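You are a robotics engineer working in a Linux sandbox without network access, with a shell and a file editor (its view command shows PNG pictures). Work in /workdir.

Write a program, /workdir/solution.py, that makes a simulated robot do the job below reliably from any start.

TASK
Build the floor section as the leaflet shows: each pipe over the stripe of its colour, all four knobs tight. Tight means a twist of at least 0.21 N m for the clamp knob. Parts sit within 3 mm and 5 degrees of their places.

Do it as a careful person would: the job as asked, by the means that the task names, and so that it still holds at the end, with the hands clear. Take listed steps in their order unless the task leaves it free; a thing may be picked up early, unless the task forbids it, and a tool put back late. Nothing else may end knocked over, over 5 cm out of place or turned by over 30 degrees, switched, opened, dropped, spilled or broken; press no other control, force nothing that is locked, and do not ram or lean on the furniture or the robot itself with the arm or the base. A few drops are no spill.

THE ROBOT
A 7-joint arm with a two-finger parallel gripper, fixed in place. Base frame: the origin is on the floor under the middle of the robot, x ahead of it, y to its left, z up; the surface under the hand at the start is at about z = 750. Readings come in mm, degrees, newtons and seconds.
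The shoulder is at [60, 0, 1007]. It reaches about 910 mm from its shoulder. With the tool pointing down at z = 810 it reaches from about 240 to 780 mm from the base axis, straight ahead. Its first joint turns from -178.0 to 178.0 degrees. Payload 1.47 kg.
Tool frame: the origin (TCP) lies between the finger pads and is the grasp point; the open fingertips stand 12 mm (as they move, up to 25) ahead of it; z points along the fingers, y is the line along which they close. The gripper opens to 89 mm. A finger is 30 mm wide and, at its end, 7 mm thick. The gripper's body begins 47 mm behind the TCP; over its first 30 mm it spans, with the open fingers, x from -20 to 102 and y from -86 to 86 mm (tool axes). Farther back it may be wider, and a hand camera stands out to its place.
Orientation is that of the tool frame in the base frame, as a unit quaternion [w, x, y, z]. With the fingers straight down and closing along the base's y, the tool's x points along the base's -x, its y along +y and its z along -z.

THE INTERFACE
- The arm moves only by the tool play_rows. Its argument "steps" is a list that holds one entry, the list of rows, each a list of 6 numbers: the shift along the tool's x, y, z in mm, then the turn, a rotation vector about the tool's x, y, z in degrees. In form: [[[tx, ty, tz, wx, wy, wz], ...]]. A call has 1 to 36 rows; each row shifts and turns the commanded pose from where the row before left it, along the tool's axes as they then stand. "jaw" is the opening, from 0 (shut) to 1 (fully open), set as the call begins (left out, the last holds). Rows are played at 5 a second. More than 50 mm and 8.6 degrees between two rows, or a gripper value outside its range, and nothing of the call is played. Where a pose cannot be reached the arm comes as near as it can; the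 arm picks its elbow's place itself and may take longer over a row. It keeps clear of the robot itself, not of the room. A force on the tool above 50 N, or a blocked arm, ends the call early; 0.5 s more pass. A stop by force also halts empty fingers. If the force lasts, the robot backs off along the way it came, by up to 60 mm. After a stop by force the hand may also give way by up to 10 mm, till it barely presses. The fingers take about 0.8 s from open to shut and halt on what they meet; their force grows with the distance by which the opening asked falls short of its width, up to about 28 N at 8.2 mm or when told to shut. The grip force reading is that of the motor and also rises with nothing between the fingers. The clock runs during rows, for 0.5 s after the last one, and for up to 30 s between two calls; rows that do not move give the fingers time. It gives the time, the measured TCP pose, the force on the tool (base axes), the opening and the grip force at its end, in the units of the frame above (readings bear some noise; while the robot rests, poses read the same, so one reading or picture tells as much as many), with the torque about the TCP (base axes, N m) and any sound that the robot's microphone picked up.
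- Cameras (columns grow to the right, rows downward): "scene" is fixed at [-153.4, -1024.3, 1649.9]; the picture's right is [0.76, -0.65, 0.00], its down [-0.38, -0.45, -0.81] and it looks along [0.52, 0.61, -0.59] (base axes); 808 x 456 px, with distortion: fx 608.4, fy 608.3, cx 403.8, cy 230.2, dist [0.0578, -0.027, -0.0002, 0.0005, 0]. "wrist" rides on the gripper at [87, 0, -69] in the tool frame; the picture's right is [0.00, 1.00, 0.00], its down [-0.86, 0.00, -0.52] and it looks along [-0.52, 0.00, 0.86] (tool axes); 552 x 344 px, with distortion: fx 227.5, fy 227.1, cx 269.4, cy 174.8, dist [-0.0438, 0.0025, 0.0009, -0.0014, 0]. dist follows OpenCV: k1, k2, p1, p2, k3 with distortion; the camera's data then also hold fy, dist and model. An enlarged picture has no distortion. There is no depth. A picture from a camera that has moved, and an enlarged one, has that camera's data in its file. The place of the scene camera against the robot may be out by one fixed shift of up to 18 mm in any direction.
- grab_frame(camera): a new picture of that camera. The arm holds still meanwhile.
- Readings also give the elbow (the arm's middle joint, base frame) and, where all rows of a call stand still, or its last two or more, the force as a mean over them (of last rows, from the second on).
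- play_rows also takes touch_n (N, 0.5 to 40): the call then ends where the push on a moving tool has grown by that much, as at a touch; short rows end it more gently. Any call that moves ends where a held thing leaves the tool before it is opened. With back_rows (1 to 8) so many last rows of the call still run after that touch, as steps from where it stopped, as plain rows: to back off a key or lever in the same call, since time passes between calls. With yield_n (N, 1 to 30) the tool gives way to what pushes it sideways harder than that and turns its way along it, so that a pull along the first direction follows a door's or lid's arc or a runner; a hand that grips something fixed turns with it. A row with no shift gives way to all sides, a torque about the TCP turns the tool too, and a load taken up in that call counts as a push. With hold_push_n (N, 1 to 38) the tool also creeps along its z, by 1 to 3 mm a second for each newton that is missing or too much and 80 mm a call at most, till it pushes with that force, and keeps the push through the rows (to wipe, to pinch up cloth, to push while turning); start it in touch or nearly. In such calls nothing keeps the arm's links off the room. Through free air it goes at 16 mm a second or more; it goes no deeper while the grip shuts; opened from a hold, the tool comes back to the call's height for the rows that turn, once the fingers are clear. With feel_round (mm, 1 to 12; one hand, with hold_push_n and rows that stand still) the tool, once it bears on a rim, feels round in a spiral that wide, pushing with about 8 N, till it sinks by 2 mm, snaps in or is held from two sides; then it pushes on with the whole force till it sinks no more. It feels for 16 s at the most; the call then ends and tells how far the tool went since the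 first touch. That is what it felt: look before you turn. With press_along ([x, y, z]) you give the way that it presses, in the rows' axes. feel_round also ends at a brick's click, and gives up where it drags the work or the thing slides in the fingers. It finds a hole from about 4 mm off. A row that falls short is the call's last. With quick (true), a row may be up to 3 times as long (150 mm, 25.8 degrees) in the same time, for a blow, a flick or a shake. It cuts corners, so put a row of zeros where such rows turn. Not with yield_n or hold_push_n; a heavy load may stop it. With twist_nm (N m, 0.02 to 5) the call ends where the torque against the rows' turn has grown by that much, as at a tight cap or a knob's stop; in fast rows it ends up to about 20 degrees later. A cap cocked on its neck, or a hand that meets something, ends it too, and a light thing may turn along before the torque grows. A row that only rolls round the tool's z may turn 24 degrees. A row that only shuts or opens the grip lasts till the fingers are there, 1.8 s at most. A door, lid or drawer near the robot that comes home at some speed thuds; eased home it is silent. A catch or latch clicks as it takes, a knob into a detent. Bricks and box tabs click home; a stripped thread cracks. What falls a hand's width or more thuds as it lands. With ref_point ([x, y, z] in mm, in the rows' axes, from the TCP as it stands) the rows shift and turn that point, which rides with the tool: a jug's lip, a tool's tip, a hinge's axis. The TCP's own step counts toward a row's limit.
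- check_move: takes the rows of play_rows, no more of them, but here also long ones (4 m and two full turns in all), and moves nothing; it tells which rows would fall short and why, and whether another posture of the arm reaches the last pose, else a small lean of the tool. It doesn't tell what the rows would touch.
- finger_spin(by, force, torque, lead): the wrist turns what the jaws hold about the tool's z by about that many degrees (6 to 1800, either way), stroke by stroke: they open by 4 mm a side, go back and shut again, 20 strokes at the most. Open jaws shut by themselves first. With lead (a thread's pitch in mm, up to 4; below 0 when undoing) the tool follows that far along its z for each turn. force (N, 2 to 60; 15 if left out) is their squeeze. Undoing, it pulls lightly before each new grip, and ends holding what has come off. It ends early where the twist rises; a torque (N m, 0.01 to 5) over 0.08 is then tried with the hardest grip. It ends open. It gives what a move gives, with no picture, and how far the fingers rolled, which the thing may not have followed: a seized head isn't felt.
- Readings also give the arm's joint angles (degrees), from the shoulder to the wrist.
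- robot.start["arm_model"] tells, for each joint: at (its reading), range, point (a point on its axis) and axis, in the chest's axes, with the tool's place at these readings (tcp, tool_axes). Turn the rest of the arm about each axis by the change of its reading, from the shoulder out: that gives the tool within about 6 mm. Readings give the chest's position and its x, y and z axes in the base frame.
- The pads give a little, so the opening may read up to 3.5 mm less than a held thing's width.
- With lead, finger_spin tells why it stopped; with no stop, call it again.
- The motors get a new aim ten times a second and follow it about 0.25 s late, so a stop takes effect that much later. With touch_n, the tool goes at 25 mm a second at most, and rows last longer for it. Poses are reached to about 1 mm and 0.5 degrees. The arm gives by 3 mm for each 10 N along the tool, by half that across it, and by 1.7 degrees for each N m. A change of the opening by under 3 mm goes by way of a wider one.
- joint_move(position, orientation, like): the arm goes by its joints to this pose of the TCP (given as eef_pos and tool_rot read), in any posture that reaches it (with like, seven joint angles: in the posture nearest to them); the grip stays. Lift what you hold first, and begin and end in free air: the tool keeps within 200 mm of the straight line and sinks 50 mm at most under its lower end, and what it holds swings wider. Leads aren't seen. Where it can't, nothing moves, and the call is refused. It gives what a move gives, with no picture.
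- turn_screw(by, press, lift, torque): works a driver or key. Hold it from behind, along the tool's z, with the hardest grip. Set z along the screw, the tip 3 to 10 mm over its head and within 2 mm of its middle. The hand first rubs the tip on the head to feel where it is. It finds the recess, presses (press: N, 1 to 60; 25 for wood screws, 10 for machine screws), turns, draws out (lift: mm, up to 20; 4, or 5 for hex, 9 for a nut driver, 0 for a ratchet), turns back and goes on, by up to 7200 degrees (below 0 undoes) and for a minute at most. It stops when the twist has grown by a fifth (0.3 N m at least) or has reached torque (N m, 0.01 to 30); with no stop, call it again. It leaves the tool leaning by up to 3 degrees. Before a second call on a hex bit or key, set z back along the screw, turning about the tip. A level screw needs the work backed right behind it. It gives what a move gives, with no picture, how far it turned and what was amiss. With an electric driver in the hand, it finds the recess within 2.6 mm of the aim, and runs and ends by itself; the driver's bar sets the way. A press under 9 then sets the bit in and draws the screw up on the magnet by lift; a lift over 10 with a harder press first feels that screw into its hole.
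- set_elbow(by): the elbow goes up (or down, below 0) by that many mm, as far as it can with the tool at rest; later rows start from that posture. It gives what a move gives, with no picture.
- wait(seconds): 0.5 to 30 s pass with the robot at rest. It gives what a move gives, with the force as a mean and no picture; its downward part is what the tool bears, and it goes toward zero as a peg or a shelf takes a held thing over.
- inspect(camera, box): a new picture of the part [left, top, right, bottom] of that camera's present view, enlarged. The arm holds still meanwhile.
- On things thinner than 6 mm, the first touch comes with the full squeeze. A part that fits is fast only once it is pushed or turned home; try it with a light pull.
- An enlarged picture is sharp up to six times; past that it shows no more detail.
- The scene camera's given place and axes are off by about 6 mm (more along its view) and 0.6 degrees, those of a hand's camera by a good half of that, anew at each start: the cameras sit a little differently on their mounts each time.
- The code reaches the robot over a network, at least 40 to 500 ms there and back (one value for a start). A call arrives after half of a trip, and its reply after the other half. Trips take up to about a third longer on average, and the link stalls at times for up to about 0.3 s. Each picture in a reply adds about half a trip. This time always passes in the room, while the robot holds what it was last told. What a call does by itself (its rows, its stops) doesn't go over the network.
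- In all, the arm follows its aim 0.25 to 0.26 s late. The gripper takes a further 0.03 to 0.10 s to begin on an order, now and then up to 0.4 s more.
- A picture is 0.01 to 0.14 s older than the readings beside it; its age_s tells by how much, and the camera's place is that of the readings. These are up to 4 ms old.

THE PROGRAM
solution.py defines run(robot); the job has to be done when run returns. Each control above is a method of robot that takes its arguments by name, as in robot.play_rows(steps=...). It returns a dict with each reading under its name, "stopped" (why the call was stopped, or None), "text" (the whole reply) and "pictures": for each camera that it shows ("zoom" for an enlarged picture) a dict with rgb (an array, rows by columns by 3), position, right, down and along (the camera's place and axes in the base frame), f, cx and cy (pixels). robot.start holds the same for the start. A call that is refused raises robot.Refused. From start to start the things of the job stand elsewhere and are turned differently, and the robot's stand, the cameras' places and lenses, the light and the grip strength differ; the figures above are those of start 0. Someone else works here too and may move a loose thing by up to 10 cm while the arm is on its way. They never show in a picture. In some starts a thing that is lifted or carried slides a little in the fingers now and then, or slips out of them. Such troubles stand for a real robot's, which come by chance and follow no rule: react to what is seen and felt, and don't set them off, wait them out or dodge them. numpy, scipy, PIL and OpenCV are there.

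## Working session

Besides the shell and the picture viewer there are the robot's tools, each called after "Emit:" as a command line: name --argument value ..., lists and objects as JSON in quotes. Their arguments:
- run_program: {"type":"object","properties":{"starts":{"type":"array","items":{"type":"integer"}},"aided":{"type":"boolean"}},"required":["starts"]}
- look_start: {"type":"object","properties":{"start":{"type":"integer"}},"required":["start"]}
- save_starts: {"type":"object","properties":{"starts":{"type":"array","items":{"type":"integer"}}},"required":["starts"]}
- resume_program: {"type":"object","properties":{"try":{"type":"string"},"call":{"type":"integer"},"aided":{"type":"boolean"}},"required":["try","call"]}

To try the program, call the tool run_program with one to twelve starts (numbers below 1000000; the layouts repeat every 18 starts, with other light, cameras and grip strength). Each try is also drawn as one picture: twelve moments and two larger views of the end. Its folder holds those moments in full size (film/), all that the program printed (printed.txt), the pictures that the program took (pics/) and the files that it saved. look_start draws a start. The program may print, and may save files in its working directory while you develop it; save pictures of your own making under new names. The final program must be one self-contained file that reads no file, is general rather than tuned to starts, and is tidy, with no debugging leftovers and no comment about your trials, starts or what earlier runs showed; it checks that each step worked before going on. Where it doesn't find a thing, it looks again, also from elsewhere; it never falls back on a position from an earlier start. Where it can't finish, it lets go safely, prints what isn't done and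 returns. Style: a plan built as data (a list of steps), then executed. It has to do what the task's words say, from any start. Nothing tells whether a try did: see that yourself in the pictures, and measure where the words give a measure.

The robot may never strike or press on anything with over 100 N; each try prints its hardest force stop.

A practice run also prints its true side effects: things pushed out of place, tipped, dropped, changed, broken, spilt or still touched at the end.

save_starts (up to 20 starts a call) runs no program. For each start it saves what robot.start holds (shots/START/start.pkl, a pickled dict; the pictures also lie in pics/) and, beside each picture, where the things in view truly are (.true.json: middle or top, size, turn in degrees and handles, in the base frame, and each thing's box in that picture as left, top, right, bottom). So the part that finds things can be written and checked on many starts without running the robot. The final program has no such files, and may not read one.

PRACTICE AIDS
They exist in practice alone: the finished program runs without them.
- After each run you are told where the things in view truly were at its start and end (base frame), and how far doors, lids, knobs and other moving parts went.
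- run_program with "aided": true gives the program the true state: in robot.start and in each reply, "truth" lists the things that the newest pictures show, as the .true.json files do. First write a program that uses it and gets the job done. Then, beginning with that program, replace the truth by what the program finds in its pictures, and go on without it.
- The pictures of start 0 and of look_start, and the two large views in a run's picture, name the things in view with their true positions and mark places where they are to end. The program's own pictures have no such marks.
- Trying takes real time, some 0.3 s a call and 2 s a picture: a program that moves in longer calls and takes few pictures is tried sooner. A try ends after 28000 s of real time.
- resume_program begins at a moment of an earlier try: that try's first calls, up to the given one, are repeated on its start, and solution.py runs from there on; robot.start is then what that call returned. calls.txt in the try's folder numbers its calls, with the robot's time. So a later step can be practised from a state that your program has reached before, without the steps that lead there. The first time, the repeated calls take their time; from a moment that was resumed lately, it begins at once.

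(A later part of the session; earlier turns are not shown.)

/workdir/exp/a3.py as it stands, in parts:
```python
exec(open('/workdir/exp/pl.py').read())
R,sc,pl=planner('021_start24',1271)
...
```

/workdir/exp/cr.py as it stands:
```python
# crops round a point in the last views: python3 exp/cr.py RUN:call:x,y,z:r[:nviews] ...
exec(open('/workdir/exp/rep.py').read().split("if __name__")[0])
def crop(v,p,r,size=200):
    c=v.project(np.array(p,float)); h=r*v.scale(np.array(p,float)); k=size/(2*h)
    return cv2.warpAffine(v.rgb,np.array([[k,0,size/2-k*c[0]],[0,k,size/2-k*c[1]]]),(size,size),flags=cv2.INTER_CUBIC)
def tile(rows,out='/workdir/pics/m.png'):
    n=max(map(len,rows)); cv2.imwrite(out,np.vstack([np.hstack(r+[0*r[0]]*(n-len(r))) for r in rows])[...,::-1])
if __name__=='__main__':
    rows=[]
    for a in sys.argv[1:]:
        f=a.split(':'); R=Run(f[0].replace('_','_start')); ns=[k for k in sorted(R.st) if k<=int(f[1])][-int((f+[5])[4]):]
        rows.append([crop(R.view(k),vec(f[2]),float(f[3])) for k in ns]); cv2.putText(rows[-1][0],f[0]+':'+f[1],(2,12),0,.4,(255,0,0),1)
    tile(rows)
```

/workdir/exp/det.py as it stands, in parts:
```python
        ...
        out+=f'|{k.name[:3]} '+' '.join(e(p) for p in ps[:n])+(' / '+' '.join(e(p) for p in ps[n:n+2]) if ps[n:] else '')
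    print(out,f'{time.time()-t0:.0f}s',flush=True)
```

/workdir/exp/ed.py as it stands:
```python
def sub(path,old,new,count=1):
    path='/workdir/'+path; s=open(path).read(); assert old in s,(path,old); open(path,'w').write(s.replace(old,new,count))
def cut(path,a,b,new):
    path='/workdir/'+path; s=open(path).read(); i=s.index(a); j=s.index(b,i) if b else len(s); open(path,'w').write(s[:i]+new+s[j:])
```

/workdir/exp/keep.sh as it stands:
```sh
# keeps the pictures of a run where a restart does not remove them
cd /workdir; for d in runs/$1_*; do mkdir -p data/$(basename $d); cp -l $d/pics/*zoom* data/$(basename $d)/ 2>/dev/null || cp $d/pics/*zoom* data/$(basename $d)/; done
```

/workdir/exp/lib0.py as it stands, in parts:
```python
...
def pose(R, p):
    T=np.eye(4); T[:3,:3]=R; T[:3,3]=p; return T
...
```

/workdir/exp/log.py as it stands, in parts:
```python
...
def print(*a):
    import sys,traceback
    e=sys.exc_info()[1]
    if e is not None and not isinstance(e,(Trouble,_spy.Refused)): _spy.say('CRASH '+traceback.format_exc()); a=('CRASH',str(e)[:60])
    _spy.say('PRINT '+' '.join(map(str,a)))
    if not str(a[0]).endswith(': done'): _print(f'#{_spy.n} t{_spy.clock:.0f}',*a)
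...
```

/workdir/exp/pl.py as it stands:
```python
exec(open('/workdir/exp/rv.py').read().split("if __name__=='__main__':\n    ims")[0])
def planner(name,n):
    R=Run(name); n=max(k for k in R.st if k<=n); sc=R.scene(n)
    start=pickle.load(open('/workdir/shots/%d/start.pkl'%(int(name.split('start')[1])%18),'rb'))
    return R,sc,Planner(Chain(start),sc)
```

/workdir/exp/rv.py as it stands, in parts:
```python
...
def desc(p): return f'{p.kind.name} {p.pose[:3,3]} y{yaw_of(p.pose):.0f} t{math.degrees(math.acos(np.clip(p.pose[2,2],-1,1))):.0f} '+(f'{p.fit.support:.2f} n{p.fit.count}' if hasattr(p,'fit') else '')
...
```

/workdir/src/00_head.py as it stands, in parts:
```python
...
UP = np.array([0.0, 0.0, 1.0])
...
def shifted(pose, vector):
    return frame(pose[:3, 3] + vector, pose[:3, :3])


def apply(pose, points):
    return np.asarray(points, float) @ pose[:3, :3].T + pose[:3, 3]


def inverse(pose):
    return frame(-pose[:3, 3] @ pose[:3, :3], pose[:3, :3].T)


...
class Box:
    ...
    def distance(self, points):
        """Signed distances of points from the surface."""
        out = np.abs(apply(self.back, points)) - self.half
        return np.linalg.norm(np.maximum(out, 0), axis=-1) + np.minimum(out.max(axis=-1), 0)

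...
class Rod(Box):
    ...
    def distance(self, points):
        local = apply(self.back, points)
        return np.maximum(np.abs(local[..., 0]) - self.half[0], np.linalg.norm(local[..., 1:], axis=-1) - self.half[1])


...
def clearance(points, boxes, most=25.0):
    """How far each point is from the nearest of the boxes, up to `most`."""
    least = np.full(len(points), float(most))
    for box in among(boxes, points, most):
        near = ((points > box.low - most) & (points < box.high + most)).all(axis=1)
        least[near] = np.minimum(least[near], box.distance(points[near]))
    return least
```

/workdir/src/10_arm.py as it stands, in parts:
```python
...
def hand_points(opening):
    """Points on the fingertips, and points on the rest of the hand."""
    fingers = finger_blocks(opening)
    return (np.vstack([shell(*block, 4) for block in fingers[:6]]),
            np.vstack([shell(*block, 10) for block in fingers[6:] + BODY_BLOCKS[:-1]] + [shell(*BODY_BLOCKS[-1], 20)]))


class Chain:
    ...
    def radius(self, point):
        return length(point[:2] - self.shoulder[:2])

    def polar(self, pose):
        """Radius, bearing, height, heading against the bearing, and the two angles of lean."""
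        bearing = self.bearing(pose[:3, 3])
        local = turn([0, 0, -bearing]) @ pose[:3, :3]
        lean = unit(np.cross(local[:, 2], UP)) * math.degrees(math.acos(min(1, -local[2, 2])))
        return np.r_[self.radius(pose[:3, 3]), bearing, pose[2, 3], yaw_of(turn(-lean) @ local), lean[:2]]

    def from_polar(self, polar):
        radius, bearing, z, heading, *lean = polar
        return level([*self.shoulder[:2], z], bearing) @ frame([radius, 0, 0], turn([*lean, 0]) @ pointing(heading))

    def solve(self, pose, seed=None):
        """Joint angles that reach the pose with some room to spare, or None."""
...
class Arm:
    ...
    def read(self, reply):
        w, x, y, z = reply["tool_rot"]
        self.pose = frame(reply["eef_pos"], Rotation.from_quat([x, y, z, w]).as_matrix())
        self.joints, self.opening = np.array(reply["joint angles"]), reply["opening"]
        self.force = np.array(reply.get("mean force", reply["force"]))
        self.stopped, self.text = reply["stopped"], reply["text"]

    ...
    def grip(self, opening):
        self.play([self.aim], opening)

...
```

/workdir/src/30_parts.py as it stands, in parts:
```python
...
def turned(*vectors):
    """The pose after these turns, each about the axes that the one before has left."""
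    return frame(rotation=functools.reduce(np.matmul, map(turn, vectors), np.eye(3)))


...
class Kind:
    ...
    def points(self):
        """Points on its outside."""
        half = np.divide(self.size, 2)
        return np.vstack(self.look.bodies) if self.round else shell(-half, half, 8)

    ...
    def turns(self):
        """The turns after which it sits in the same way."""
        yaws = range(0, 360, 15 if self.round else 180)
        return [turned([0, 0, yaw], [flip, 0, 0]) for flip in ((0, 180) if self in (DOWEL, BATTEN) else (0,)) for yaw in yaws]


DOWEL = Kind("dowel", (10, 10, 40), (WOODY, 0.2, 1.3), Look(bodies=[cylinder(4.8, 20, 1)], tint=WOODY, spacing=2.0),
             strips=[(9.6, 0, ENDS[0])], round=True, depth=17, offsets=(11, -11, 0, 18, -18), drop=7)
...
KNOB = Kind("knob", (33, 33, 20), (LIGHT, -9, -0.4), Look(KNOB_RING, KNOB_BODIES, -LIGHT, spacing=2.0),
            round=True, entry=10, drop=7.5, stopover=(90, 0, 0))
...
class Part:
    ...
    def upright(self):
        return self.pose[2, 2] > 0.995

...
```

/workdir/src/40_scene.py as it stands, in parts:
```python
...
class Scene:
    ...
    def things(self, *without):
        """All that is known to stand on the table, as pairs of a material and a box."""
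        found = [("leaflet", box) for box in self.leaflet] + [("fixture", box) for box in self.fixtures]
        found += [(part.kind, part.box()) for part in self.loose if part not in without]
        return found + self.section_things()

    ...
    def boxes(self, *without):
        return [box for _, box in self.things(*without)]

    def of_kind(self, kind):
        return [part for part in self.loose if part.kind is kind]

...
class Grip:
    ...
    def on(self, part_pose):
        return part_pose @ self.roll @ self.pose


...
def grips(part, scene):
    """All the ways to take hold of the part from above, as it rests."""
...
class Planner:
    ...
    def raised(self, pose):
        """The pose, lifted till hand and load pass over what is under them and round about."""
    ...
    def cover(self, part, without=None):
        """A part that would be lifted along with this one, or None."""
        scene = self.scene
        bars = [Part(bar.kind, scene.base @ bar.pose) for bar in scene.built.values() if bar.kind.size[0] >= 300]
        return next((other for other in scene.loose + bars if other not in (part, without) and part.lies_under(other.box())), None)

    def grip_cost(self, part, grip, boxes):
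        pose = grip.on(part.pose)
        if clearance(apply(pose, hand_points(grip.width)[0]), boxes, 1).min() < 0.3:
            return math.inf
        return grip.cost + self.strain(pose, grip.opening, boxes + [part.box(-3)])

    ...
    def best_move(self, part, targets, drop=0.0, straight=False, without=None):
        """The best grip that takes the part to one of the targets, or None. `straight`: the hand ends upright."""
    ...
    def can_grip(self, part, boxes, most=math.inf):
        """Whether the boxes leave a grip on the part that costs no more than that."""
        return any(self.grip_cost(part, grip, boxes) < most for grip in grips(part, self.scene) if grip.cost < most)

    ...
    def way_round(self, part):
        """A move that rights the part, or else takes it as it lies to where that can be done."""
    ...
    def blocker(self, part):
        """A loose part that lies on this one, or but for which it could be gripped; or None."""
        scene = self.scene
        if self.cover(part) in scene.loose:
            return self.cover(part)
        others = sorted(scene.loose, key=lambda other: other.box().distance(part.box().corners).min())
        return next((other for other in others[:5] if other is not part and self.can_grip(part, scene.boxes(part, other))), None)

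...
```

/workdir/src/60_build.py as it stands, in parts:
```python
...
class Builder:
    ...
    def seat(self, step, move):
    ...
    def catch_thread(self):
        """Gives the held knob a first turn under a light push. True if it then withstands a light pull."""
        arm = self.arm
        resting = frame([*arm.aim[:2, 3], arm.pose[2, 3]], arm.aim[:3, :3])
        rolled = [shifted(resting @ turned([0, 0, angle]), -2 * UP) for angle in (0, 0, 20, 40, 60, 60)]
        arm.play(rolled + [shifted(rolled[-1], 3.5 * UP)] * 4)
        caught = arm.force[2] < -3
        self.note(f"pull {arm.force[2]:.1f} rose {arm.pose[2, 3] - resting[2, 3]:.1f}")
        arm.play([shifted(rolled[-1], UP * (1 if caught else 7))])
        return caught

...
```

Emit:
run_program --starts '[18,20,31,26,22,34]' --aided true

```text
start 18: the program ran to its end; ended at 494 s after 240 calls; force stops 0; side effects: none; picture: runs/022_start18/film.png
truly, at the start (base frame, mm): floor section base middle [568.0, -47.0, 808.0], turned -85.0 degrees; fluted dowel middle [420.0, 187.0, 770.0], turned 3.0 degrees; fluted dowel middle [442.0, 423.0, 770.0], turned -107.0 degrees; fluted dowel middle [760.0, 332.0, 770.0], turned -59.0 degrees; fluted dowel middle [492.0, 447.0, 770.0], turned 45.0 degrees; fluted dowel middle [474.0, 250.0, 770.0], turned 153.0 degrees; fluted dowel middle [555.0, 413.0, 770.0], turned -50.0 degrees; notched joist middle [542.0, 167.0, 781.0], turned -86.0 degrees; pipe guard middle [486.0, -413.0, 759.0], turned -95.0 degrees; notched joist middle [643.0, 257.0, 781.0], turned 78.0 degrees; pipe guard middle [647.0, -545.0, 759.0], turned 123.0 degrees; notched joist middle [615.0, 341.0, 781.0], turned -92.0 degrees; pipe guard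 middle [468.0, -507.0, 759.0], turned 6.0 degrees; red pipe middle [350.0, -45.0, 766.0], turned -90.0 degrees; blue pipe middle [396.0, -45.0, 766.0], turned -90.0 degrees; floor batten middle [516.0, -256.0, 759.0], turned -4.0 degrees
truly, at the end (base frame, mm): floor section base middle [577.0, -44.0, 808.0], turned -87.0 degrees; fluted dowel middle [420.0, 187.0, 770.0], turned 3.0 degrees; fluted dowel middle [442.0, 423.0, 770.0], turned -107.0 degrees; fluted dowel middle [760.0, 332.0, 770.0], turned -59.0 degrees; fluted dowel middle [492.0, 447.0, 770.0], turned 45.0 degrees; fluted dowel middle [474.0, 250.0, 770.0], turned 153.0 degrees; fluted dowel middle [555.0, 413.0, 770.0], turned -50.0 degrees; notched joist middle [542.0, 167.0, 781.0], turned -86.0 degrees; pipe guard middle [486.0, -413.0, 759.0], turned -95.0 degrees; notched joist middle [643.0, 257.0, 781.0], turned 78.0 degrees; notched joist middle [615.0, 341.0, 781.0], turned -92.0 degrees; pipe guard middle [468.0, -507.0, 759.0], turned 6.0 degrees; red pipe middle [350.0, -45.0, 766.0], turned -90.0 degrees; blue pipe middle [396.0, -45.0, 766.0], turned -90.0 degrees; floor batten middle [516.0, -256.0, 759.0], turned -4.0 degrees; floor batten middle [519.0, -344.0, 759.0], turned 1.0 degrees
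#240 t494 The floor section is built.
calls 240 pics 37 clock 493.9 cpu 94

start 20: the program ran to its end; ended at 524 s after 229 calls; force stops 0; side effects: none; picture: runs/022_start20/film.png
truly, at the start (base frame, mm): floor section base middle [444.0, 74.0, 808.0], turned -83.0 degrees; fluted dowel middle [217.0, 221.0, 770.0], turned -33.0 degrees; fluted dowel middle [361.0, 332.0, 770.0], turned -45.0 degrees; fluted dowel middle [342.0, 377.0, 770.0], turned 73.0 degrees; fluted dowel middle [248.0, 247.0, 770.0], turned 27.0 degrees; fluted dowel middle [501.0, 539.0, 770.0], turned -37.0 degrees; fluted dowel middle [348.0, 437.0, 770.0], turned 111.0 degrees; notched joist middle [460.0, 278.0, 781.0], turned -89.0 degrees; pipe guard middle [312.0, -421.0, 759.0], turned 144.0 degrees; notched joist middle [554.0, 348.0, 781.0], turned -90.0 degrees; pipe guard middle [464.0, -402.0, 759.0], turned 13.0 degrees; notched joist middle [479.0, 422.0, 781.0], turned -97.0 degrees; pipe guard middle [733.0, -341.0, 759.0], turned 58.0 degrees; red pipe middle [250.0, 55.0, 766.0], turned -90.0 degrees; blue pipe middle [296.0, 55.0, 766.0], turned -90.0 degrees; floor batten middle [396.0, -149.0, 759.0], turned 0.0 degrees
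truly, at the end (base frame, mm): floor section base middle [446.0, 73.0, 808.0], turned -83.0 degrees; fluted dowel middle [217.0, 221.0, 770.0], turned -33.0 degrees; fluted dowel middle [361.0, 332.0, 770.0], turned -45.0 degrees; fluted dowel middle [342.0, 377.0, 770.0], turned 73.0 degrees; fluted dowel middle [248.0, 247.0, 770.0], turned 27.0 degrees; fluted dowel middle [501.0, 539.0, 770.0], turned -37.0 degrees; fluted dowel middle [348.0, 437.0, 770.0], turned 111.0 degrees; notched joist middle [460.0, 278.0, 781.0], turned -89.0 degrees; pipe guard middle [312.0, -421.0, 759.0], turned 144.0 degrees; notched joist middle [554.0, 348.0, 781.0], turned -90.0 degrees; pipe guard middle [464.0, -402.0, 759.0], turned 13.0 degrees; notched joist middle [479.0, 422.0, 781.0], turned -97.0 degrees; pipe guard middle [733.0, -341.0, 759.0], turned 58.0 degrees; red pipe middle [250.0, 55.0, 766.0], turned -90.0 degrees; blue pipe middle [296.0, 55.0, 766.0], turned -90.0 degrees; floor batten middle [396.0, -149.0, 759.0], turned 0.0 degrees
#192 t429 fit knob 4: the fingers closed to 0 mm, not to 33
#229 t524 The floor section is built.
calls 229 pics 46 clock 523.9 cpu 89

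start 31: the program ran to its end; ended at 454 s after 189 calls; force stops 0; side effects: none; picture: runs/022_start31/film.png
truly, at the start (base frame, mm): floor section base middle [517.0, 32.0, 808.0], turned -87.0 degrees; fluted dowel middle [256.0, 426.0, 770.0], turned 38.0 degrees; fluted dowel middle [391.0, 203.0, 770.0], turned 96.0 degrees; fluted dowel middle [428.0, 507.0, 770.0], turned 120.0 degrees; fluted dowel middle [684.0, 273.0, 770.0], turned 36.0 degrees; fluted dowel middle [470.0, 375.0, 770.0], turned -16.0 degrees; fluted dowel middle [277.0, 372.0, 770.0], turned 78.0 degrees; notched joist middle [515.0, 237.0, 781.0], turned -89.0 degrees; pipe guard middle [656.0, -468.0, 759.0], turned 91.0 degrees; notched joist middle [515.0, 315.0, 781.0], turned -91.0 degrees; pipe guard middle [391.0, -384.0, 759.0], turned -89.0 degrees; notched joist middle [686.0, 433.0, 781.0], turned -24.0 degrees; pipe guard middle [577.0, -393.0, 759.0], turned 100.0 degrees; red pipe middle [290.0, 31.0, 766.0], turned -91.0 degrees; blue pipe middle [336.0, 30.0, 766.0], turned -91.0 degrees; floor batten middle [466.0, -213.0, 759.0], turned -2.0 degrees
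truly, at the end (base frame, mm): floor section base middle [516.0, 30.0, 808.0], turned -89.0 degrees; fluted dowel middle [256.0, 426.0, 770.0], turned 38.0 degrees; fluted dowel middle [391.0, 203.0, 770.0], turned 96.0 degrees; fluted dowel middle [428.0, 507.0, 770.0], turned 120.0 degrees; fluted dowel middle [684.0, 273.0, 770.0], turned 36.0 degrees; fluted dowel middle [470.0, 375.0, 770.0], turned -16.0 degrees; fluted dowel middle [277.0, 372.0, 770.0], turned 78.0 degrees; notched joist middle [515.0, 237.0, 781.0], turned -89.0 degrees; pipe guard middle [656.0, -468.0, 759.0], turned 91.0 degrees; notched joist middle [515.0, 315.0, 781.0], turned -91.0 degrees; pipe guard middle [391.0, -384.0, 759.0], turned -89.0 degrees; notched joist middle [686.0, 433.0, 781.0], turned -24.0 degrees; pipe guard middle [577.0, -393.0, 759.0], turned 100.0 degrees; red pipe middle [290.0, 31.0, 766.0], turned -91.0 degrees; blue pipe middle [336.0, 30.0, 766.0], turned -91.0 degrees; floor batten middle [466.0, -213.0, 759.0], turned -2.0 degrees
#189 t454 The floor section is built.
calls 189 pics 35 clock 453.9 cpu 83

start 26: the program ran to its end; ended at 384 s after 148 calls; force stops 0; side effects: none; picture: runs/022_start26/film.png
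truly, at the start (base frame, mm): floor section base middle [531.0, -93.0, 808.0], turned -85.0 degrees; fluted dowel middle [274.0, 279.0, 770.0], turned -121.0 degrees; fluted dowel middle [307.0, 107.0, 770.0], turned -11.0 degrees; fluted dowel middle [602.0, 147.0, 770.0], turned 17.0 degrees; fluted dowel middle [426.0, 292.0, 770.0], turned -66.0 degrees; fluted dowel middle [438.0, 428.0, 770.0], turned -160.0 degrees; fluted dowel middle [559.0, 413.0, 770.0], turned 151.0 degrees; notched joist middle [461.0, 132.0, 781.0], turned -95.0 degrees; pipe guard middle [424.0, -608.0, 759.0], turned 41.0 degrees; notched joist middle [548.0, 205.0, 781.0], turned -97.0 degrees; pipe guard middle [537.0, -530.0, 759.0], turned -161.0 degrees; notched joist middle [651.0, 338.0, 781.0], turned 77.0 degrees; pipe guard middle [685.0, -395.0, 759.0], turned 60.0 degrees; red pipe middle [296.0, -78.0, 766.0], turned -99.0 degrees; blue pipe middle [342.0, -85.0, 766.0], turned -99.0 degrees; floor batten middle [439.0, -314.0, 759.0], turned -1.0 degrees
truly, at the end (base frame, mm): floor section base middle [532.0, -92.0, 808.0], turned -85.0 degrees; fluted dowel middle [274.0, 279.0, 770.0], turned -121.0 degrees; fluted dowel middle [307.0, 107.0, 770.0], turned -11.0 degrees; fluted dowel middle [602.0, 147.0, 770.0], turned 17.0 degrees; fluted dowel middle [426.0, 292.0, 770.0], turned -66.0 degrees; fluted dowel middle [438.0, 428.0, 770.0], turned -160.0 degrees; fluted dowel middle [559.0, 413.0, 770.0], turned 151.0 degrees; notched joist middle [461.0, 132.0, 781.0], turned -95.0 degrees; pipe guard middle [424.0, -608.0, 759.0], turned 41.0 degrees; notched joist middle [548.0, 205.0, 781.0], turned -97.0 degrees; pipe guard middle [537.0, -530.0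, 759.0], turned -161.0 degrees; notched joist middle [651.0, 338.0, 781.0], turned 77.0 degrees; pipe guard middle [685.0, -395.0, 759.0], turned 60.0 degrees; red pipe middle [296.0, -78.0, 766.0], turned -99.0 degrees; blue pipe middle [342.0, -85.0, 766.0], turned -99.0 degrees; floor batten middle [439.0, -314.0, 759.0], turned -1.0 degrees
#148 t384 The floor section is built.
calls 148 pics 35 clock 384.1 cpu 85

start 22: the program ran to its end; ended at 386 s after 158 calls; force stops 0; side effects: none; picture: runs/022_start22/film.png
truly, at the start (base frame, mm): floor section base middle [427.0, 64.0, 808.0], turned -90.0 degrees; fluted dowel middle [218.0, 304.0, 770.0], turned -35.0 degrees; fluted dowel middle [237.0, 521.0, 770.0], turned -123.0 degrees; fluted dowel middle [213.0, 352.0, 770.0], turned -49.0 degrees; fluted dowel middle [285.0, 483.0, 770.0], turned -7.0 degrees; fluted dowel middle [222.0, 558.0, 770.0], turned -79.0 degrees; fluted dowel middle [556.0, 185.0, 770.0], turned 16.0 degrees; notched joist middle [465.0, 287.0, 781.0], turned -89.0 degrees; pipe guard middle [290.0, -358.0, 759.0], turned -163.0 degrees; notched joist middle [486.0, 349.0, 781.0], turned -86.0 degrees; pipe guard middle [383.0, -415.0, 759.0], turned 170.0 degrees; notched joist middle [510.0, 488.0, 781.0], turned 76.0 degrees; pipe guard middle [637.0, -359.0, 759.0], turned 57.0 degrees; red pipe middle [205.0, -45.0, 758.0], turned -92.0 degrees; blue pipe middle [296.0, 55.0, 766.0], turned -90.0 degrees; floor batten middle [413.0, -165.0, 759.0], turned 1.0 degrees
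truly, at the end (base frame, mm): floor section base middle [433.0, 62.0, 808.0], turned -90.0 degrees; fluted dowel middle [218.0, 304.0, 770.0], turned -35.0 degrees; fluted dowel middle [237.0, 521.0, 770.0], turned -123.0 degrees; fluted dowel middle [213.0, 352.0, 770.0], turned -49.0 degrees; fluted dowel middle [285.0, 483.0, 770.0], turned -7.0 degrees; fluted dowel middle [222.0, 558.0, 770.0], turned -79.0 degrees; fluted dowel middle [556.0, 185.0, 770.0], turned 16.0 degrees; notched joist middle [465.0, 287.0, 781.0], turned -89.0 degrees; pipe guard middle [290.0, -358.0, 759.0], turned -163.0 degrees; notched joist middle [486.0, 349.0, 781.0], turned -86.0 degrees; pipe guard middle [383.0, -415.0, 759.0], turned 170.0 degrees; notched joist middle [510.0, 488.0, 781.0], turned 76.0 degrees; pipe guard middle [637.0, -359.0, 759.0], turned 57.0 degrees; red pipe middle [205.0, -45.0, 758.0], turned -92.0 degrees; blue pipe middle [296.0, 55.0, 766.0], turned -90.0 degrees; floor batten middle [413.0, -165.0, 759.0], turned 1.0 degrees
#158 t386 The floor section is built.
calls 158 pics 35 clock 385.9 cpu 79

start 34: the program ran to its end; ended at 478 s after 171 calls; force stops 0; side effects: none; picture: runs/022_start34/film.png
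truly, at the start (base frame, mm): floor section base middle [496.0, 20.0, 808.0], turned -95.0 degrees; fluted dowel middle [360.0, 252.0, 755.0], turned 141.0 degrees; fluted dowel middle [474.0, 469.0, 770.0], turned -111.0 degrees; fluted dowel middle [428.0, 302.0, 770.0], turned 139.0 degrees; fluted dowel middle [456.0, 512.0, 770.0], turned 120.0 degrees; fluted dowel middle [377.0, 239.0, 770.0], turned 179.0 degrees; fluted dowel middle [272.0, 202.0, 770.0], turned -175.0 degrees; notched joist middle [567.0, 225.0, 781.0], turned 94.0 degrees; pipe guard middle [385.0, -462.0, 759.0], turned 50.0 degrees; notched joist middle [618.0, 294.0, 781.0], turned -90.0 degrees; pipe guard middle [521.0, -414.0, 759.0], turned 140.0 degrees; notched joist middle [466.0, 351.0, 781.0], turned -92.0 degrees; pipe guard middle [715.0, -392.0, 759.0], turned 137.0 degrees; red pipe middle [306.0, 17.0, 766.0], turned -90.0 degrees; blue pipe middle [352.0, 17.0, 766.0], turned -90.0 degrees; floor batten middle [450.0, -200.0, 759.0], turned 2.0 degrees
truly, at the end (base frame, mm): floor section base middle [497.0, 21.0, 808.0], turned -95.0 degrees; fluted dowel middle [360.0, 252.0, 755.0], turned 141.0 degrees; fluted dowel middle [428.0, 302.0, 770.0], turned 139.0 degrees; fluted dowel middle [377.0, 239.0, 770.0], turned 179.0 degrees; fluted dowel middle [272.0, 202.0, 770.0], turned -175.0 degrees; notched joist middle [567.0, 225.0, 781.0], turned 94.0 degrees; pipe guard middle [385.0, -462.0, 759.0], turned 50.0 degrees; notched joist middle [618.0, 294.0, 781.0], turned -90.0 degrees; pipe guard middle [521.0, -414.0, 759.0], turned 140.0 degrees; notched joist middle [466.0, 351.0, 781.0], turned -92.0 degrees; pipe guard middle [715.0, -392.0, 759.0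], turned 137.0 degrees; red pipe middle [306.0, 17.0, 766.0], turned -90.0 degrees; blue pipe middle [352.0, 17.0, 766.0], turned -90.0 degrees; floor batten middle [450.0, -200.0, 759.0], turned 2.0 degrees; floor batten middle [427.0, -292.0, 759.0], turned 8.0 degrees; clamp knob middle [570.0, 75.0, 874.0], turned -136.0 degrees
#171 t478 The floor section is built.
calls 171 pics 44 clock 478.1 cpu 112
```

```bash
cd /workdir; sh exp/keep.sh 022; for d in runs/022_*; do echo "== $d"; grep -E "^#[0-9]+ t[0-9]+ (peck|pull|PRINT)" $d/log.txt | sed -E 's/^#[0-9]+ t[0-9]+ //; s/peck //; s/PRINT fit //' | tr '\n' ';'; echo; done; grep -B22 -A6 "closed to 0" runs/022_start20/log.txt | cut -c1-260
```

```text
== runs/022_start18
(0, 0) gap 8.6;pull -2.6 rose -0.3;(1.1, 0) gap 11.1;pull -0.3 rose 0.7;(-1.1, 0) gap 10.9;pull -0.0 rose 2.4;(0, 1.1) gap 10.9;pull -0.0 rose 1.0;(0, -1.1) gap 11.0;pull 0.7 rose 0.1;(2.2, 0) gap 10.9;pull -0.2 rose 1.4;(-2.2, 0) gap 10.9;pull -0.2 rose 1.0;(0, 0) gap 8.5;pull -2.8 rose -0.2;(1.1, 0) gap 11.1;pull -0.7 rose 1.4;(-1.1, 0) gap 10.1;pull -1.9 rose -0.1;(0, 1.1) gap 10.8;pull -3.1 rose -0.3;knob 1: done;(0, 0) gap 8.6;pull -3.7 rose -0.2;knob 2: done;(0, 0) gap 9.0;pull -2.6 rose -0.4;(1.1, 0) gap 9.1;pull -5.8 rose -0.2;knob 3: done;(0, 0) gap 8.7;pull -1.8 rose -0.2;(1.1, 0) gap 11.0;pull -0.0 rose 1.2;(-1.1, 0) gap 10.4;pull -5.3 rose -1.1;knob 4: done;PRINT The floor section is built.;
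== runs/022_start20
(0, 0) gap 8.8;pull -2.1 rose -0.3;(1.1, 0) gap 11.0;pull -0.0 rose 1.1;(-1.1, 0) gap 11.1;pull -0.1 rose 1.0;(0, 1.1) gap 11.0;pull -0.1 rose 2.1;(0, -1.1) gap 11.0;pull 0.0 rose 1.4;(2.2, 0) gap 8.8;pull -2.2 rose -0.5;(-2.2, 0) gap 10.8;pull 0.0 rose 1.3;(0, 0) gap 8.2;pull -3.7 rose -0.1;knob 1: done;(0, 0) gap 8.6;pull -5.6 rose 0.2;knob 2: done;(0, 0) gap 8.9;pull -3.9 rose -0.2;knob 3: done;knob 4: the fingers closed to 0 mm, not to 33;(0, 0) gap 8.4;pull -5.5 rose -0.5;knob 4: done;PRINT The floor section is built.;
== runs/022_start22
(0, 0) gap 8.8;pull -4.4 rose 0.0;knob 1: done;(0, 0) gap 8.8;pull -1.9 rose -0.2;(1.1, 0) gap 8.6;pull -4.0 rose 0.0;knob 2: done;(0, 0) gap 9.0;pull -2.6 rose -0.2;(1.1, 0) gap 10.0;pull -4.7 rose -0.6;knob 3: done;(0, 0) gap 8.6;pull -3.8 rose 0.0;knob 4: done;PRINT The floor section is built.;
== runs/022_start26
(0, 0) gap 8.9;pull -4.1 rose -0.3;knob 1: done;(0, 0) gap 8.4;pull -3.2 rose -0.1;knob 2: done;(0, 0) gap 8.7;pull -3.8 rose 0.0;knob 3: done;(0, 0) gap 8.8;pull -4.2 rose -0.2;knob 4: done;PRINT The floor section is built.;
== runs/022_start31
(0, 0) gap 8.8;pull -3.5 rose -0.3;knob 1: done;(0, 0) gap 9.0;pull -1.3 rose -0.2;(1.1, 0) gap 9.0;pull -3.9 rose 0.1;knob 2: done;(0, 0) gap 9.0;pull -6.2 rose 0.8;knob 3: done;(0, 0) gap 8.7;pull -2.2 rose -0.3;(1.1, 0) gap 11.1;pull -0.3 rose 1.4;(-1.1, 0) gap 10.2;pull -0.1 rose 1.5;(0, 1.1) gap 10.6;pull 0.7 rose 1.0;(0, -1.1) gap 8.6;pull -2.8 rose -0.1;(2.2, 0) gap 10.9;pull 0.0 rose 1.2;(-2.2, 0) gap 8.6;pull -4.6 rose -0.2;knob 4: done;PRINT The floor section is built.;
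== runs/022_start34
(0, 0) gap 8.8;pull -2.0 rose -0.6;(1.1, 0) gap 11.3;pull -4.5 rose -2.2;knob 1: done;(0, 0) gap 8.7;pull -3.3 rose -0.2;knob 2: done;(0, 0) gap 9.1;pull -3.9 rose -0.4;knob 3: done;(0, 0) gap 8.6;pull -4.4 rose -0.2;knob 4: done;PRINT The floor section is built.;
   #168 t355 play_rows 10 {} [370.8, 125.7, 896.2] F[-0.5, 1.9, -3.5] op32.8 g28.3 
#168 t355 pull -3.9 rose -0.2
   #169 t356 play_rows 1 {} [370.8, 125.7, 896.2] F[-2.9, 1.6, 2.3] op32.8 g28.3 
   #170 t384 finger_spin  {'by': 360, 'lead': 1.25, 'torque': 0.32} [372.2, 124.7, 894.8] F[0.2, -0.2, 0.2] op48.6 g0.1 ['fingers rolled: 360.0', 'strokes: 4']
   #171 t386 play_rows 4 {} [371.9, 124.5, 916.4] F[-0.2, 0.2, 0.5] op48.6 g0.0 
   #172 t387 joint_move  {} [371.9, 124.6, 916.5] F[0.3, -0.3, 0.3] op48.6 g0.2 
#172 t387 PRINT fit knob 3: done
   #173 t393 play_rows 18 {} [355.3, 516.1, 919.9] F[-0.5, -0.3, -0.2] op48.6 g0.0 
   #175 t396 play_rows 8 {} [562.4, 488.4, 870.9] F[0.2, 0.1, 0.0] op48.6 g0.0 
#176 t396 aim_at knob sup 1.00 n 86
   #177 t397 play_rows 4 {'jaw': 0.5280898876404494} [601.2, 521.1, 860.6] F[0.9, -0.4, 0.0] op47.1 g0.0 
   #178 t399 play_rows 1 {} [600.7, 521.4, 845.7] F[-0.3, -0.7, -1.0] op47.1 g0.1 
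   #179 t403 play_rows 17 {'touch_n': 4.0} [601.9, 521.3, 783.7] F[-0.4, -0.1, 0.0] op47.1 g0.0 
   #180 t405 play_rows 1 {'jaw': 0.0} [601.0, 520.6, 782.4] F[0.2, -0.8, -1.0] op0.0 g21.0 
   #181 t407 play_rows 1 {'jaw': 0.5280898876404494} [601.4, 520.7, 783.1] F[-0.1, -0.2, 0.7] op46.9 g0.1 
   #182 t409 play_rows 5 {} [600.5, 520.4, 860.4] F[-0.3, 0.2, -0.6] op46.9 g0.1 
   #183 t414 play_rows 22 {} [594.2, 435.5, 994.1] F[0.1, 0.0, -0.3] op46.9 g0.0 
   #185 t420 play_rows 23 {} [568.9, 489.0, 1004.1] F[0.0, 0.0, -0.2] op46.9 g0.1 
   #187 t422 play_rows 2 {} [568.9, 488.9, 1005.1] F[-0.4, -0.2, 0.3] op46.9 g0.0 
   #189 t423 play_rows 2 {} [568.9, 488.9, 1004.9] F[0.5, -1.0, -1.2] op46.9 g0.1 
   #191 t429 play_rows 23 {} [517.6, 515.9, 994.0] F[0.6, -0.7, 0.2] op46.9 g0.0 
#192 t429 review 5 views at [603.5 522.1] r248 4s GONE [] UNBUILT [] NEW knob [643.5 466.1 760.3] y51 t0 1.00 MISSING []
#192 t429 PRINT fit knob 4: the fingers closed to 0 mm, not to 33
   #193 t435 joint_move  {} [517.0, 516.1, 993.2] F[1.1, -0.9, -0.4] op46.9 g0.2 
   #194 t441 play_rows 21 {} [354.8, 515.7, 919.6] F[0.8, -0.3, 0.1] op46.9 g0.1 
   #196 t444 play_rows 9 {} [612.7, 425.8, 869.9] F[0.1, 0.5, 0.1] op46.9 g0.0 
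#197 t444 aim_at knob sup 1.00 n 86
   #198 t446 play_rows 4 {'jaw': 0.5280898876404494} [642.5, 463.5, 860.7] F[-0.6, 0.2, 0.0] op46.9 g0.1 
   #199 t447 play_rows 1 {} [642.6, 464.7, 846.7] F[-1.5, 0.3, 0.2] op46.9 g0.1 
```

```bash
cd /workdir && cat > /tmp/e.py <<'EOF'
exec(open('/workdir/exp/ed.py').read())
sub('src/60_build.py','[shifted(rolled[-1], 3.5 * UP)] * 4','[shifted(rolled[-1], 5 * UP)] * 4')
sub('src/60_build.py','arm.force[2] < -3\n','arm.force[2] < -2.2\n')
EOF
python3 /tmp/e.py; cat > exp/a1.py <<'EOF'
exec(open('/workdir/exp/pl.py').read())
def mv(m): return m and f"c{m.cost:.1f} to {m.target[:3,3]} t{math.degrees(math.acos(np.clip(m.target[2,2],-1,1))):.0f} w{m.grip.width}"
for a in sys.argv[1:]:
    f=a.split(':'); R,sc,pl=planner(f[0].replace('_','_start'),int(f[1])); kind=K[f[2].replace('_',' ')]
    step=next(x for x in PLAN if x not in sc.built and x.kind is kind); print('==',a,step.name)
    for p in sc.of_kind(kind):
        if p.upright() and len(f)<4: continue
        seats=[sc.base@step.seat@t for t in kind.turns()]; t0=time.time()
        m=pl.best_move(p,seats,kind.drop,kind is KNOB); w=None if m else pl.way_round(p); b=None if m or w else pl.blocker(p)
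        print('  ',desc(p),'local',apply(inverse(sc.base),p.pose[:3,3]),'r%.0f'%pl.chain.radius(p.pose[:3,3]),'move',mv(m),'grip',pl.can_grip(p,sc.boxes(p)),'cover',pl.cover(p) and desc(pl.cover(p)),'round',mv(w),'blocker',b and (desc(b),mv(pl.way_round(b))),f'{time.time()-t0:.0f}s')
EOF
OMP_NUM_THREADS=1 python3 exp/a1.py 021_20:93:dowel 021_21:276:dowel 021_22:214:dowel 021_25:225:dowel 021_27:307:dowel 021_29:292:dowel 021_33:268:dowel 021_24:283:dowel 021_24:1271:guard 021_31:1608:knob
```

```text
== 021_20:93:dowel dowel 1
== 021_21:276:dowel dowel 4
   dowel [511.6 563.2 755. ] y-16 t90  local [-549.2   57.3  -21.2] r722 move None grip True cover None round c11.3 to [460.  460.  770.2] t0 w10 blocker None 1s
   dowel [299.1 254.  765.9] y-95 t47  local [-233.7 -145.9  -10.3] r349 move None grip True cover None round None blocker ('joist [452.9 229.7 781.7] y8 t0 ', 'c0.2 to [540.  260.  781.7] t0 w38') 2s
== 021_22:214:dowel dowel 5
   dowel [399.2 412.6 755. ] y-3 t90  local [-348.9  -26.5  -21.2] r534 move None grip True cover None round c0.2 to [ 500.  -360.   755.2] t90 w10 blocker None 3s
== 021_25:225:dowel dowel 6
   dowel [297.2 164.6 755. ] y119 t90  local [-173.  -138.7  -21.2] r289 move None grip False cover None round None blocker ('blue pipe [297.7   1.9 767.2] y-93 t0 ', 'c0.7 to [340.  380.  758.2] t0 w16') 1s
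== 021_27:307:dowel dowel 5
   dowel [418.3 458.9 755.1] y-172 t90  local [-313.6  -40.5  -21.2] r582 move None grip True cover None round c6.3 to [ 300.  -160.   755.3] t90 w10 blocker None 2s
== 021_29:292:dowel dowel 5
   dowel [440.2 298.3 754.8] y-27 t90  local [-188.6  -71.6  -21.2] r483 move None grip True cover None round c1.1 to [ 640. -300.  755.] t90 w10 blocker None 4s
== 021_33:268:dowel dowel 4
   dowel [524.7 249.  754.9] y-180 t90  local [-188.6   88.   -21.2] r527 move None grip True cover None round c1.5 to [ 480.  -340.   755.1] t90 w10 blocker None 2s
== 021_24:283:dowel dowel 6
== 021_24:1271:guard guard 3
   guard [ 420.3 -439.5  759.3] y2 t180  local [480.9 -59.2 -16.7] r568 move None grip True cover None round c7.2 to [ 420.  -460.   790.4] t88 w44 blocker None 1s
== 021_31:1608:knob knob 3
   knob [ 479.  -319.9  765.5] y90 t90  local [352.6 -58.1 -10.6] r527 move None grip True cover None round c8.0 to [ 520.  -380.   760.1] t0 w33 blocker None 1s
```

```bash
cd /workdir && cat > /tmp/t.py <<'EOF'
exec(open('/workdir/exp/pl.py').read())
R,sc,pl=planner('021_start27',307)
for r in (300,380,460,540,620,700):
    out=f'r{r} '
    for tilt in (-45,-30,45,60):
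        out+=f' t{tilt}:'
        for h in range(-180,180,30):
            P=pl.chain.from_polar([r,-50,sc.floor+25,h,0,0])@turned([0,tilt,0]); j=pl.chain.solve(P); j2=j is not None and pl.chain.solve(pl.raised(P),j) is not None
            out+='.' if j is None else 'o' if not j2 else '#'
    print(out)
p=[q for q in sc.of_kind(DOWEL) if not q.upright()][0]
for g in grips(p,sc):
    if g.width<20 and g.opening>20:
        P=g.on(p.pose); t=round(math.degrees(math.atan2(P[2,0],-P[2,2])))
        if t in (-30,50,60) and abs(apply(inverse(g.pose),[0,0,0])[0])>0:
            tips,rest=(apply(P,x) for x in hand_points(g.opening)); B=sc.boxes(p)
            print(t,pl.chain.polar(P),'low',round(rest[:,2].min()-sc.floor),'gap',round(clearance(rest,B).min()),pl.chain.solve(P),pl.grip_cost(p,g,B))
EOF
OMP_NUM_THREADS=1 python3 /tmp/t.py
```

```text
r300  t-45:.o#########o t-30:.########### t45:.####o.o#### t60:.####...####
r380  t-45:.########### t-30:.########### t45:.#####.##### t60:.#####.#####
r460  t-45:.########### t-30:.########### t45:.#####.##### t60:.#####.#####
r540  t-45:.####o.o#### t-30:.########### t45:.o####.####o t60:..####.####.
r620  t-45:.###.....### t-30:.####...#### t45:...###.###.. t60:...###.###..
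r700  t-45:.##.......## t-30:.###.....### t45:....##.##... t60:....##.##...
-30 [593.5  53.1 777.8  45.1 -21.2  21.2] low 24 gap -18 [ 60.5  58.8  -0.3  58.9 -17.7  87.  -33.1] inf
-30 [578.1  51.6 777.8  46.6 -21.8  20.6] low 24 gap -19 [ 59.2  53.9  -0.3  67.7 -18.4  82.9 -32.9] inf
-30 [585.7  52.4 777.8  45.9 -21.5  20.9] low 24 gap -17 [ 59.8  56.2  -0.3  63.5 -18.   84.8 -33. ] inf
-30 [598.4  53.6 777.8  44.6 -21.1  21.4] low 24 gap -18 [ 60.9  60.6  -0.3  55.6 -17.5  88.5 -33.2] inf
-30 [573.3  51.1 777.8  47.1 -22.   20.4] low 24 gap -19 [ 58.8  52.6  -0.2  70.1 -18.6  81.7 -32.9] inf
50 [584.7  52.3 776.5  46.   35.9 -34.8] low 22 gap -12 [  41.4   32.     1.5  116.1   92.2   38.5 -136.5] inf
50 [569.7  50.7 776.5  47.6  36.9 -33.7] low 22 gap -16 [  39.2   30.5    1.2  118.7   91.4   39.9 -138. ] inf
50 [577.1  51.5 776.5  46.7  36.4 -34.3] low 22 gap -17 [  40.3   31.2    1.3  117.4   91.8   39.2 -137.3] inf
50 [589.6  52.7 776.5  45.5  35.6 -35.1] low 22 gap -9 [  42.1   32.5    1.5  115.3   92.4   38.1 -136. ] inf
50 [565.   50.1 776.5  48.1  37.2 -33.4] low 22 gap -15 [  38.5   30.     1.2  119.4   91.1   40.4 -138.4] inf
60 [584.   52.2 774.9  46.   43.2 -41.7] low 14 gap -19 [  38.    34.6    0.8  117.   101.1   49.2 -147.5] inf
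60 [569.   50.6 774.9  47.6  44.3 -40.4] low 14 gap -18 [  35.6   33.3    0.6  119.3   99.5   50.6 -148.5] inf
60 [576.5  51.4 774.9  46.8  43.7 -41.1] low 14 gap -19 [  36.8   33.9    0.7  118.2  100.3   49.9 -148. ] inf
60 [588.9  52.7 774.9  45.5  42.8 -42. ] low 14 gap -19 [  38.8   35.     0.9  116.2  101.5   48.7 -147.2] inf
60 [564.3  50.1 774.9  48.1  44.7 -40. ] low 14 gap -17 [  34.8   32.9    0.6  120.    99.    51.1 -148.8] inf
-30 [ 571.4   50.9  777.8 -132.6   22.1  -20.3] low 24 gap -5 [ 45.4  28.7   1.8 116.9  58.1  26.3  77.3] inf
-30 [ 586.6   52.4  777.8 -134.2   21.5  -20.9] low 24 gap -11 [ 47.1  30.6   2.  114.1  56.8  25.8  80.4] inf
-30 [ 578.9   51.7  777.8 -133.4   21.8  -20.6] low 24 gap -5 [ 46.3  29.6   1.9 115.5  57.5  26.   78.8] inf
-30 [ 566.7   50.3  777.8 -132.1   22.3  -20.1] low 24 gap -6 [ 44.8  28.1   1.8 117.8  58.5  26.5  76.3] inf
-30 [ 591.5   52.9  777.8 -134.7   21.3  -21.1] low 24 gap -15 [ 47.7  31.2   2.  113.2  56.3  25.7  81.4] inf
50 [ 579.9   51.8  776.5 -133.5  -36.2   34.4] low 22 gap -19 None inf
50 [ 595.3   53.3  776.5 -135.1  -35.3   35.4] low 22 gap -17 None inf
50 [ 587.6   52.5  776.5 -134.3  -35.8   34.9] low 22 gap -17 None inf
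50 [ 575.1   51.3  776.5 -133.   -36.5   34.1] low 22 gap -19 None inf
50 [ 600.3   53.8  776.5 -135.6  -35.    35.7] low 22 gap -17 None inf
60 [ 580.6   51.8  774.9 -133.6  -43.4   41.4] low 14 gap -19 None inf
60 [ 596.    53.4  774.9 -135.1  -42.3   42.5] low 14 gap -19 None inf
60 [ 588.3   52.6  774.9 -134.4  -42.9   42. ] low 14 gap -19 None inf
60 [ 575.8   51.3  774.9 -133.1  -43.8   41. ] low 14 gap -19 None inf
60 [ 601.    53.8  774.9 -135.6  -42.    42.9] low 14 gap -19 None inf
```

```bash
cd /workdir && cat > /tmp/t.py <<'EOF'
exec(open('/workdir/exp/pl.py').read())
R,sc,pl=planner('021_start21',276)
p=[q for q in sc.of_kind(DOWEL) if not q.upright()][1]; print(p.pose); B=sc.boxes(p)
print([(getattr(m,'name',m),b.pose[:3,3],round(b.distance(apply(p.pose,DOWEL.points())).min())) for m,b in sc.things(p) if b.distance(p.pose[:3,3])<80])
for g in grips(p,sc):
    c=pl.grip_cost(p,g,B)
    if c<math.inf: print(g.width,g.opening,round(c,1),pl.chain.polar(g.on(p.pose)),pl.grip_cost(p,g,B+sc.column))
EOF
OMP_NUM_THREADS=1 python3 /tmp/t.py | head -30; python3 exp/cr.py 021_21:276:299,254,766:50:8
```

```text
[[ -0.1   0.7  -0.7 299.1]
 [ -1.   -0.1   0.1 254. ]
 [  0.    0.7   0.7 765.9]
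 [  0.    0.    0.    1. ]]
[('fixture', array([264.7, 320.2, 760.2]), 5), ('joist', array([452.9, 229.7, 781.7]), 45)]
10 17 11.6 [348.7  46.8 776.7 -51.5  -5.7  -4.6] 11.551919859158062
```

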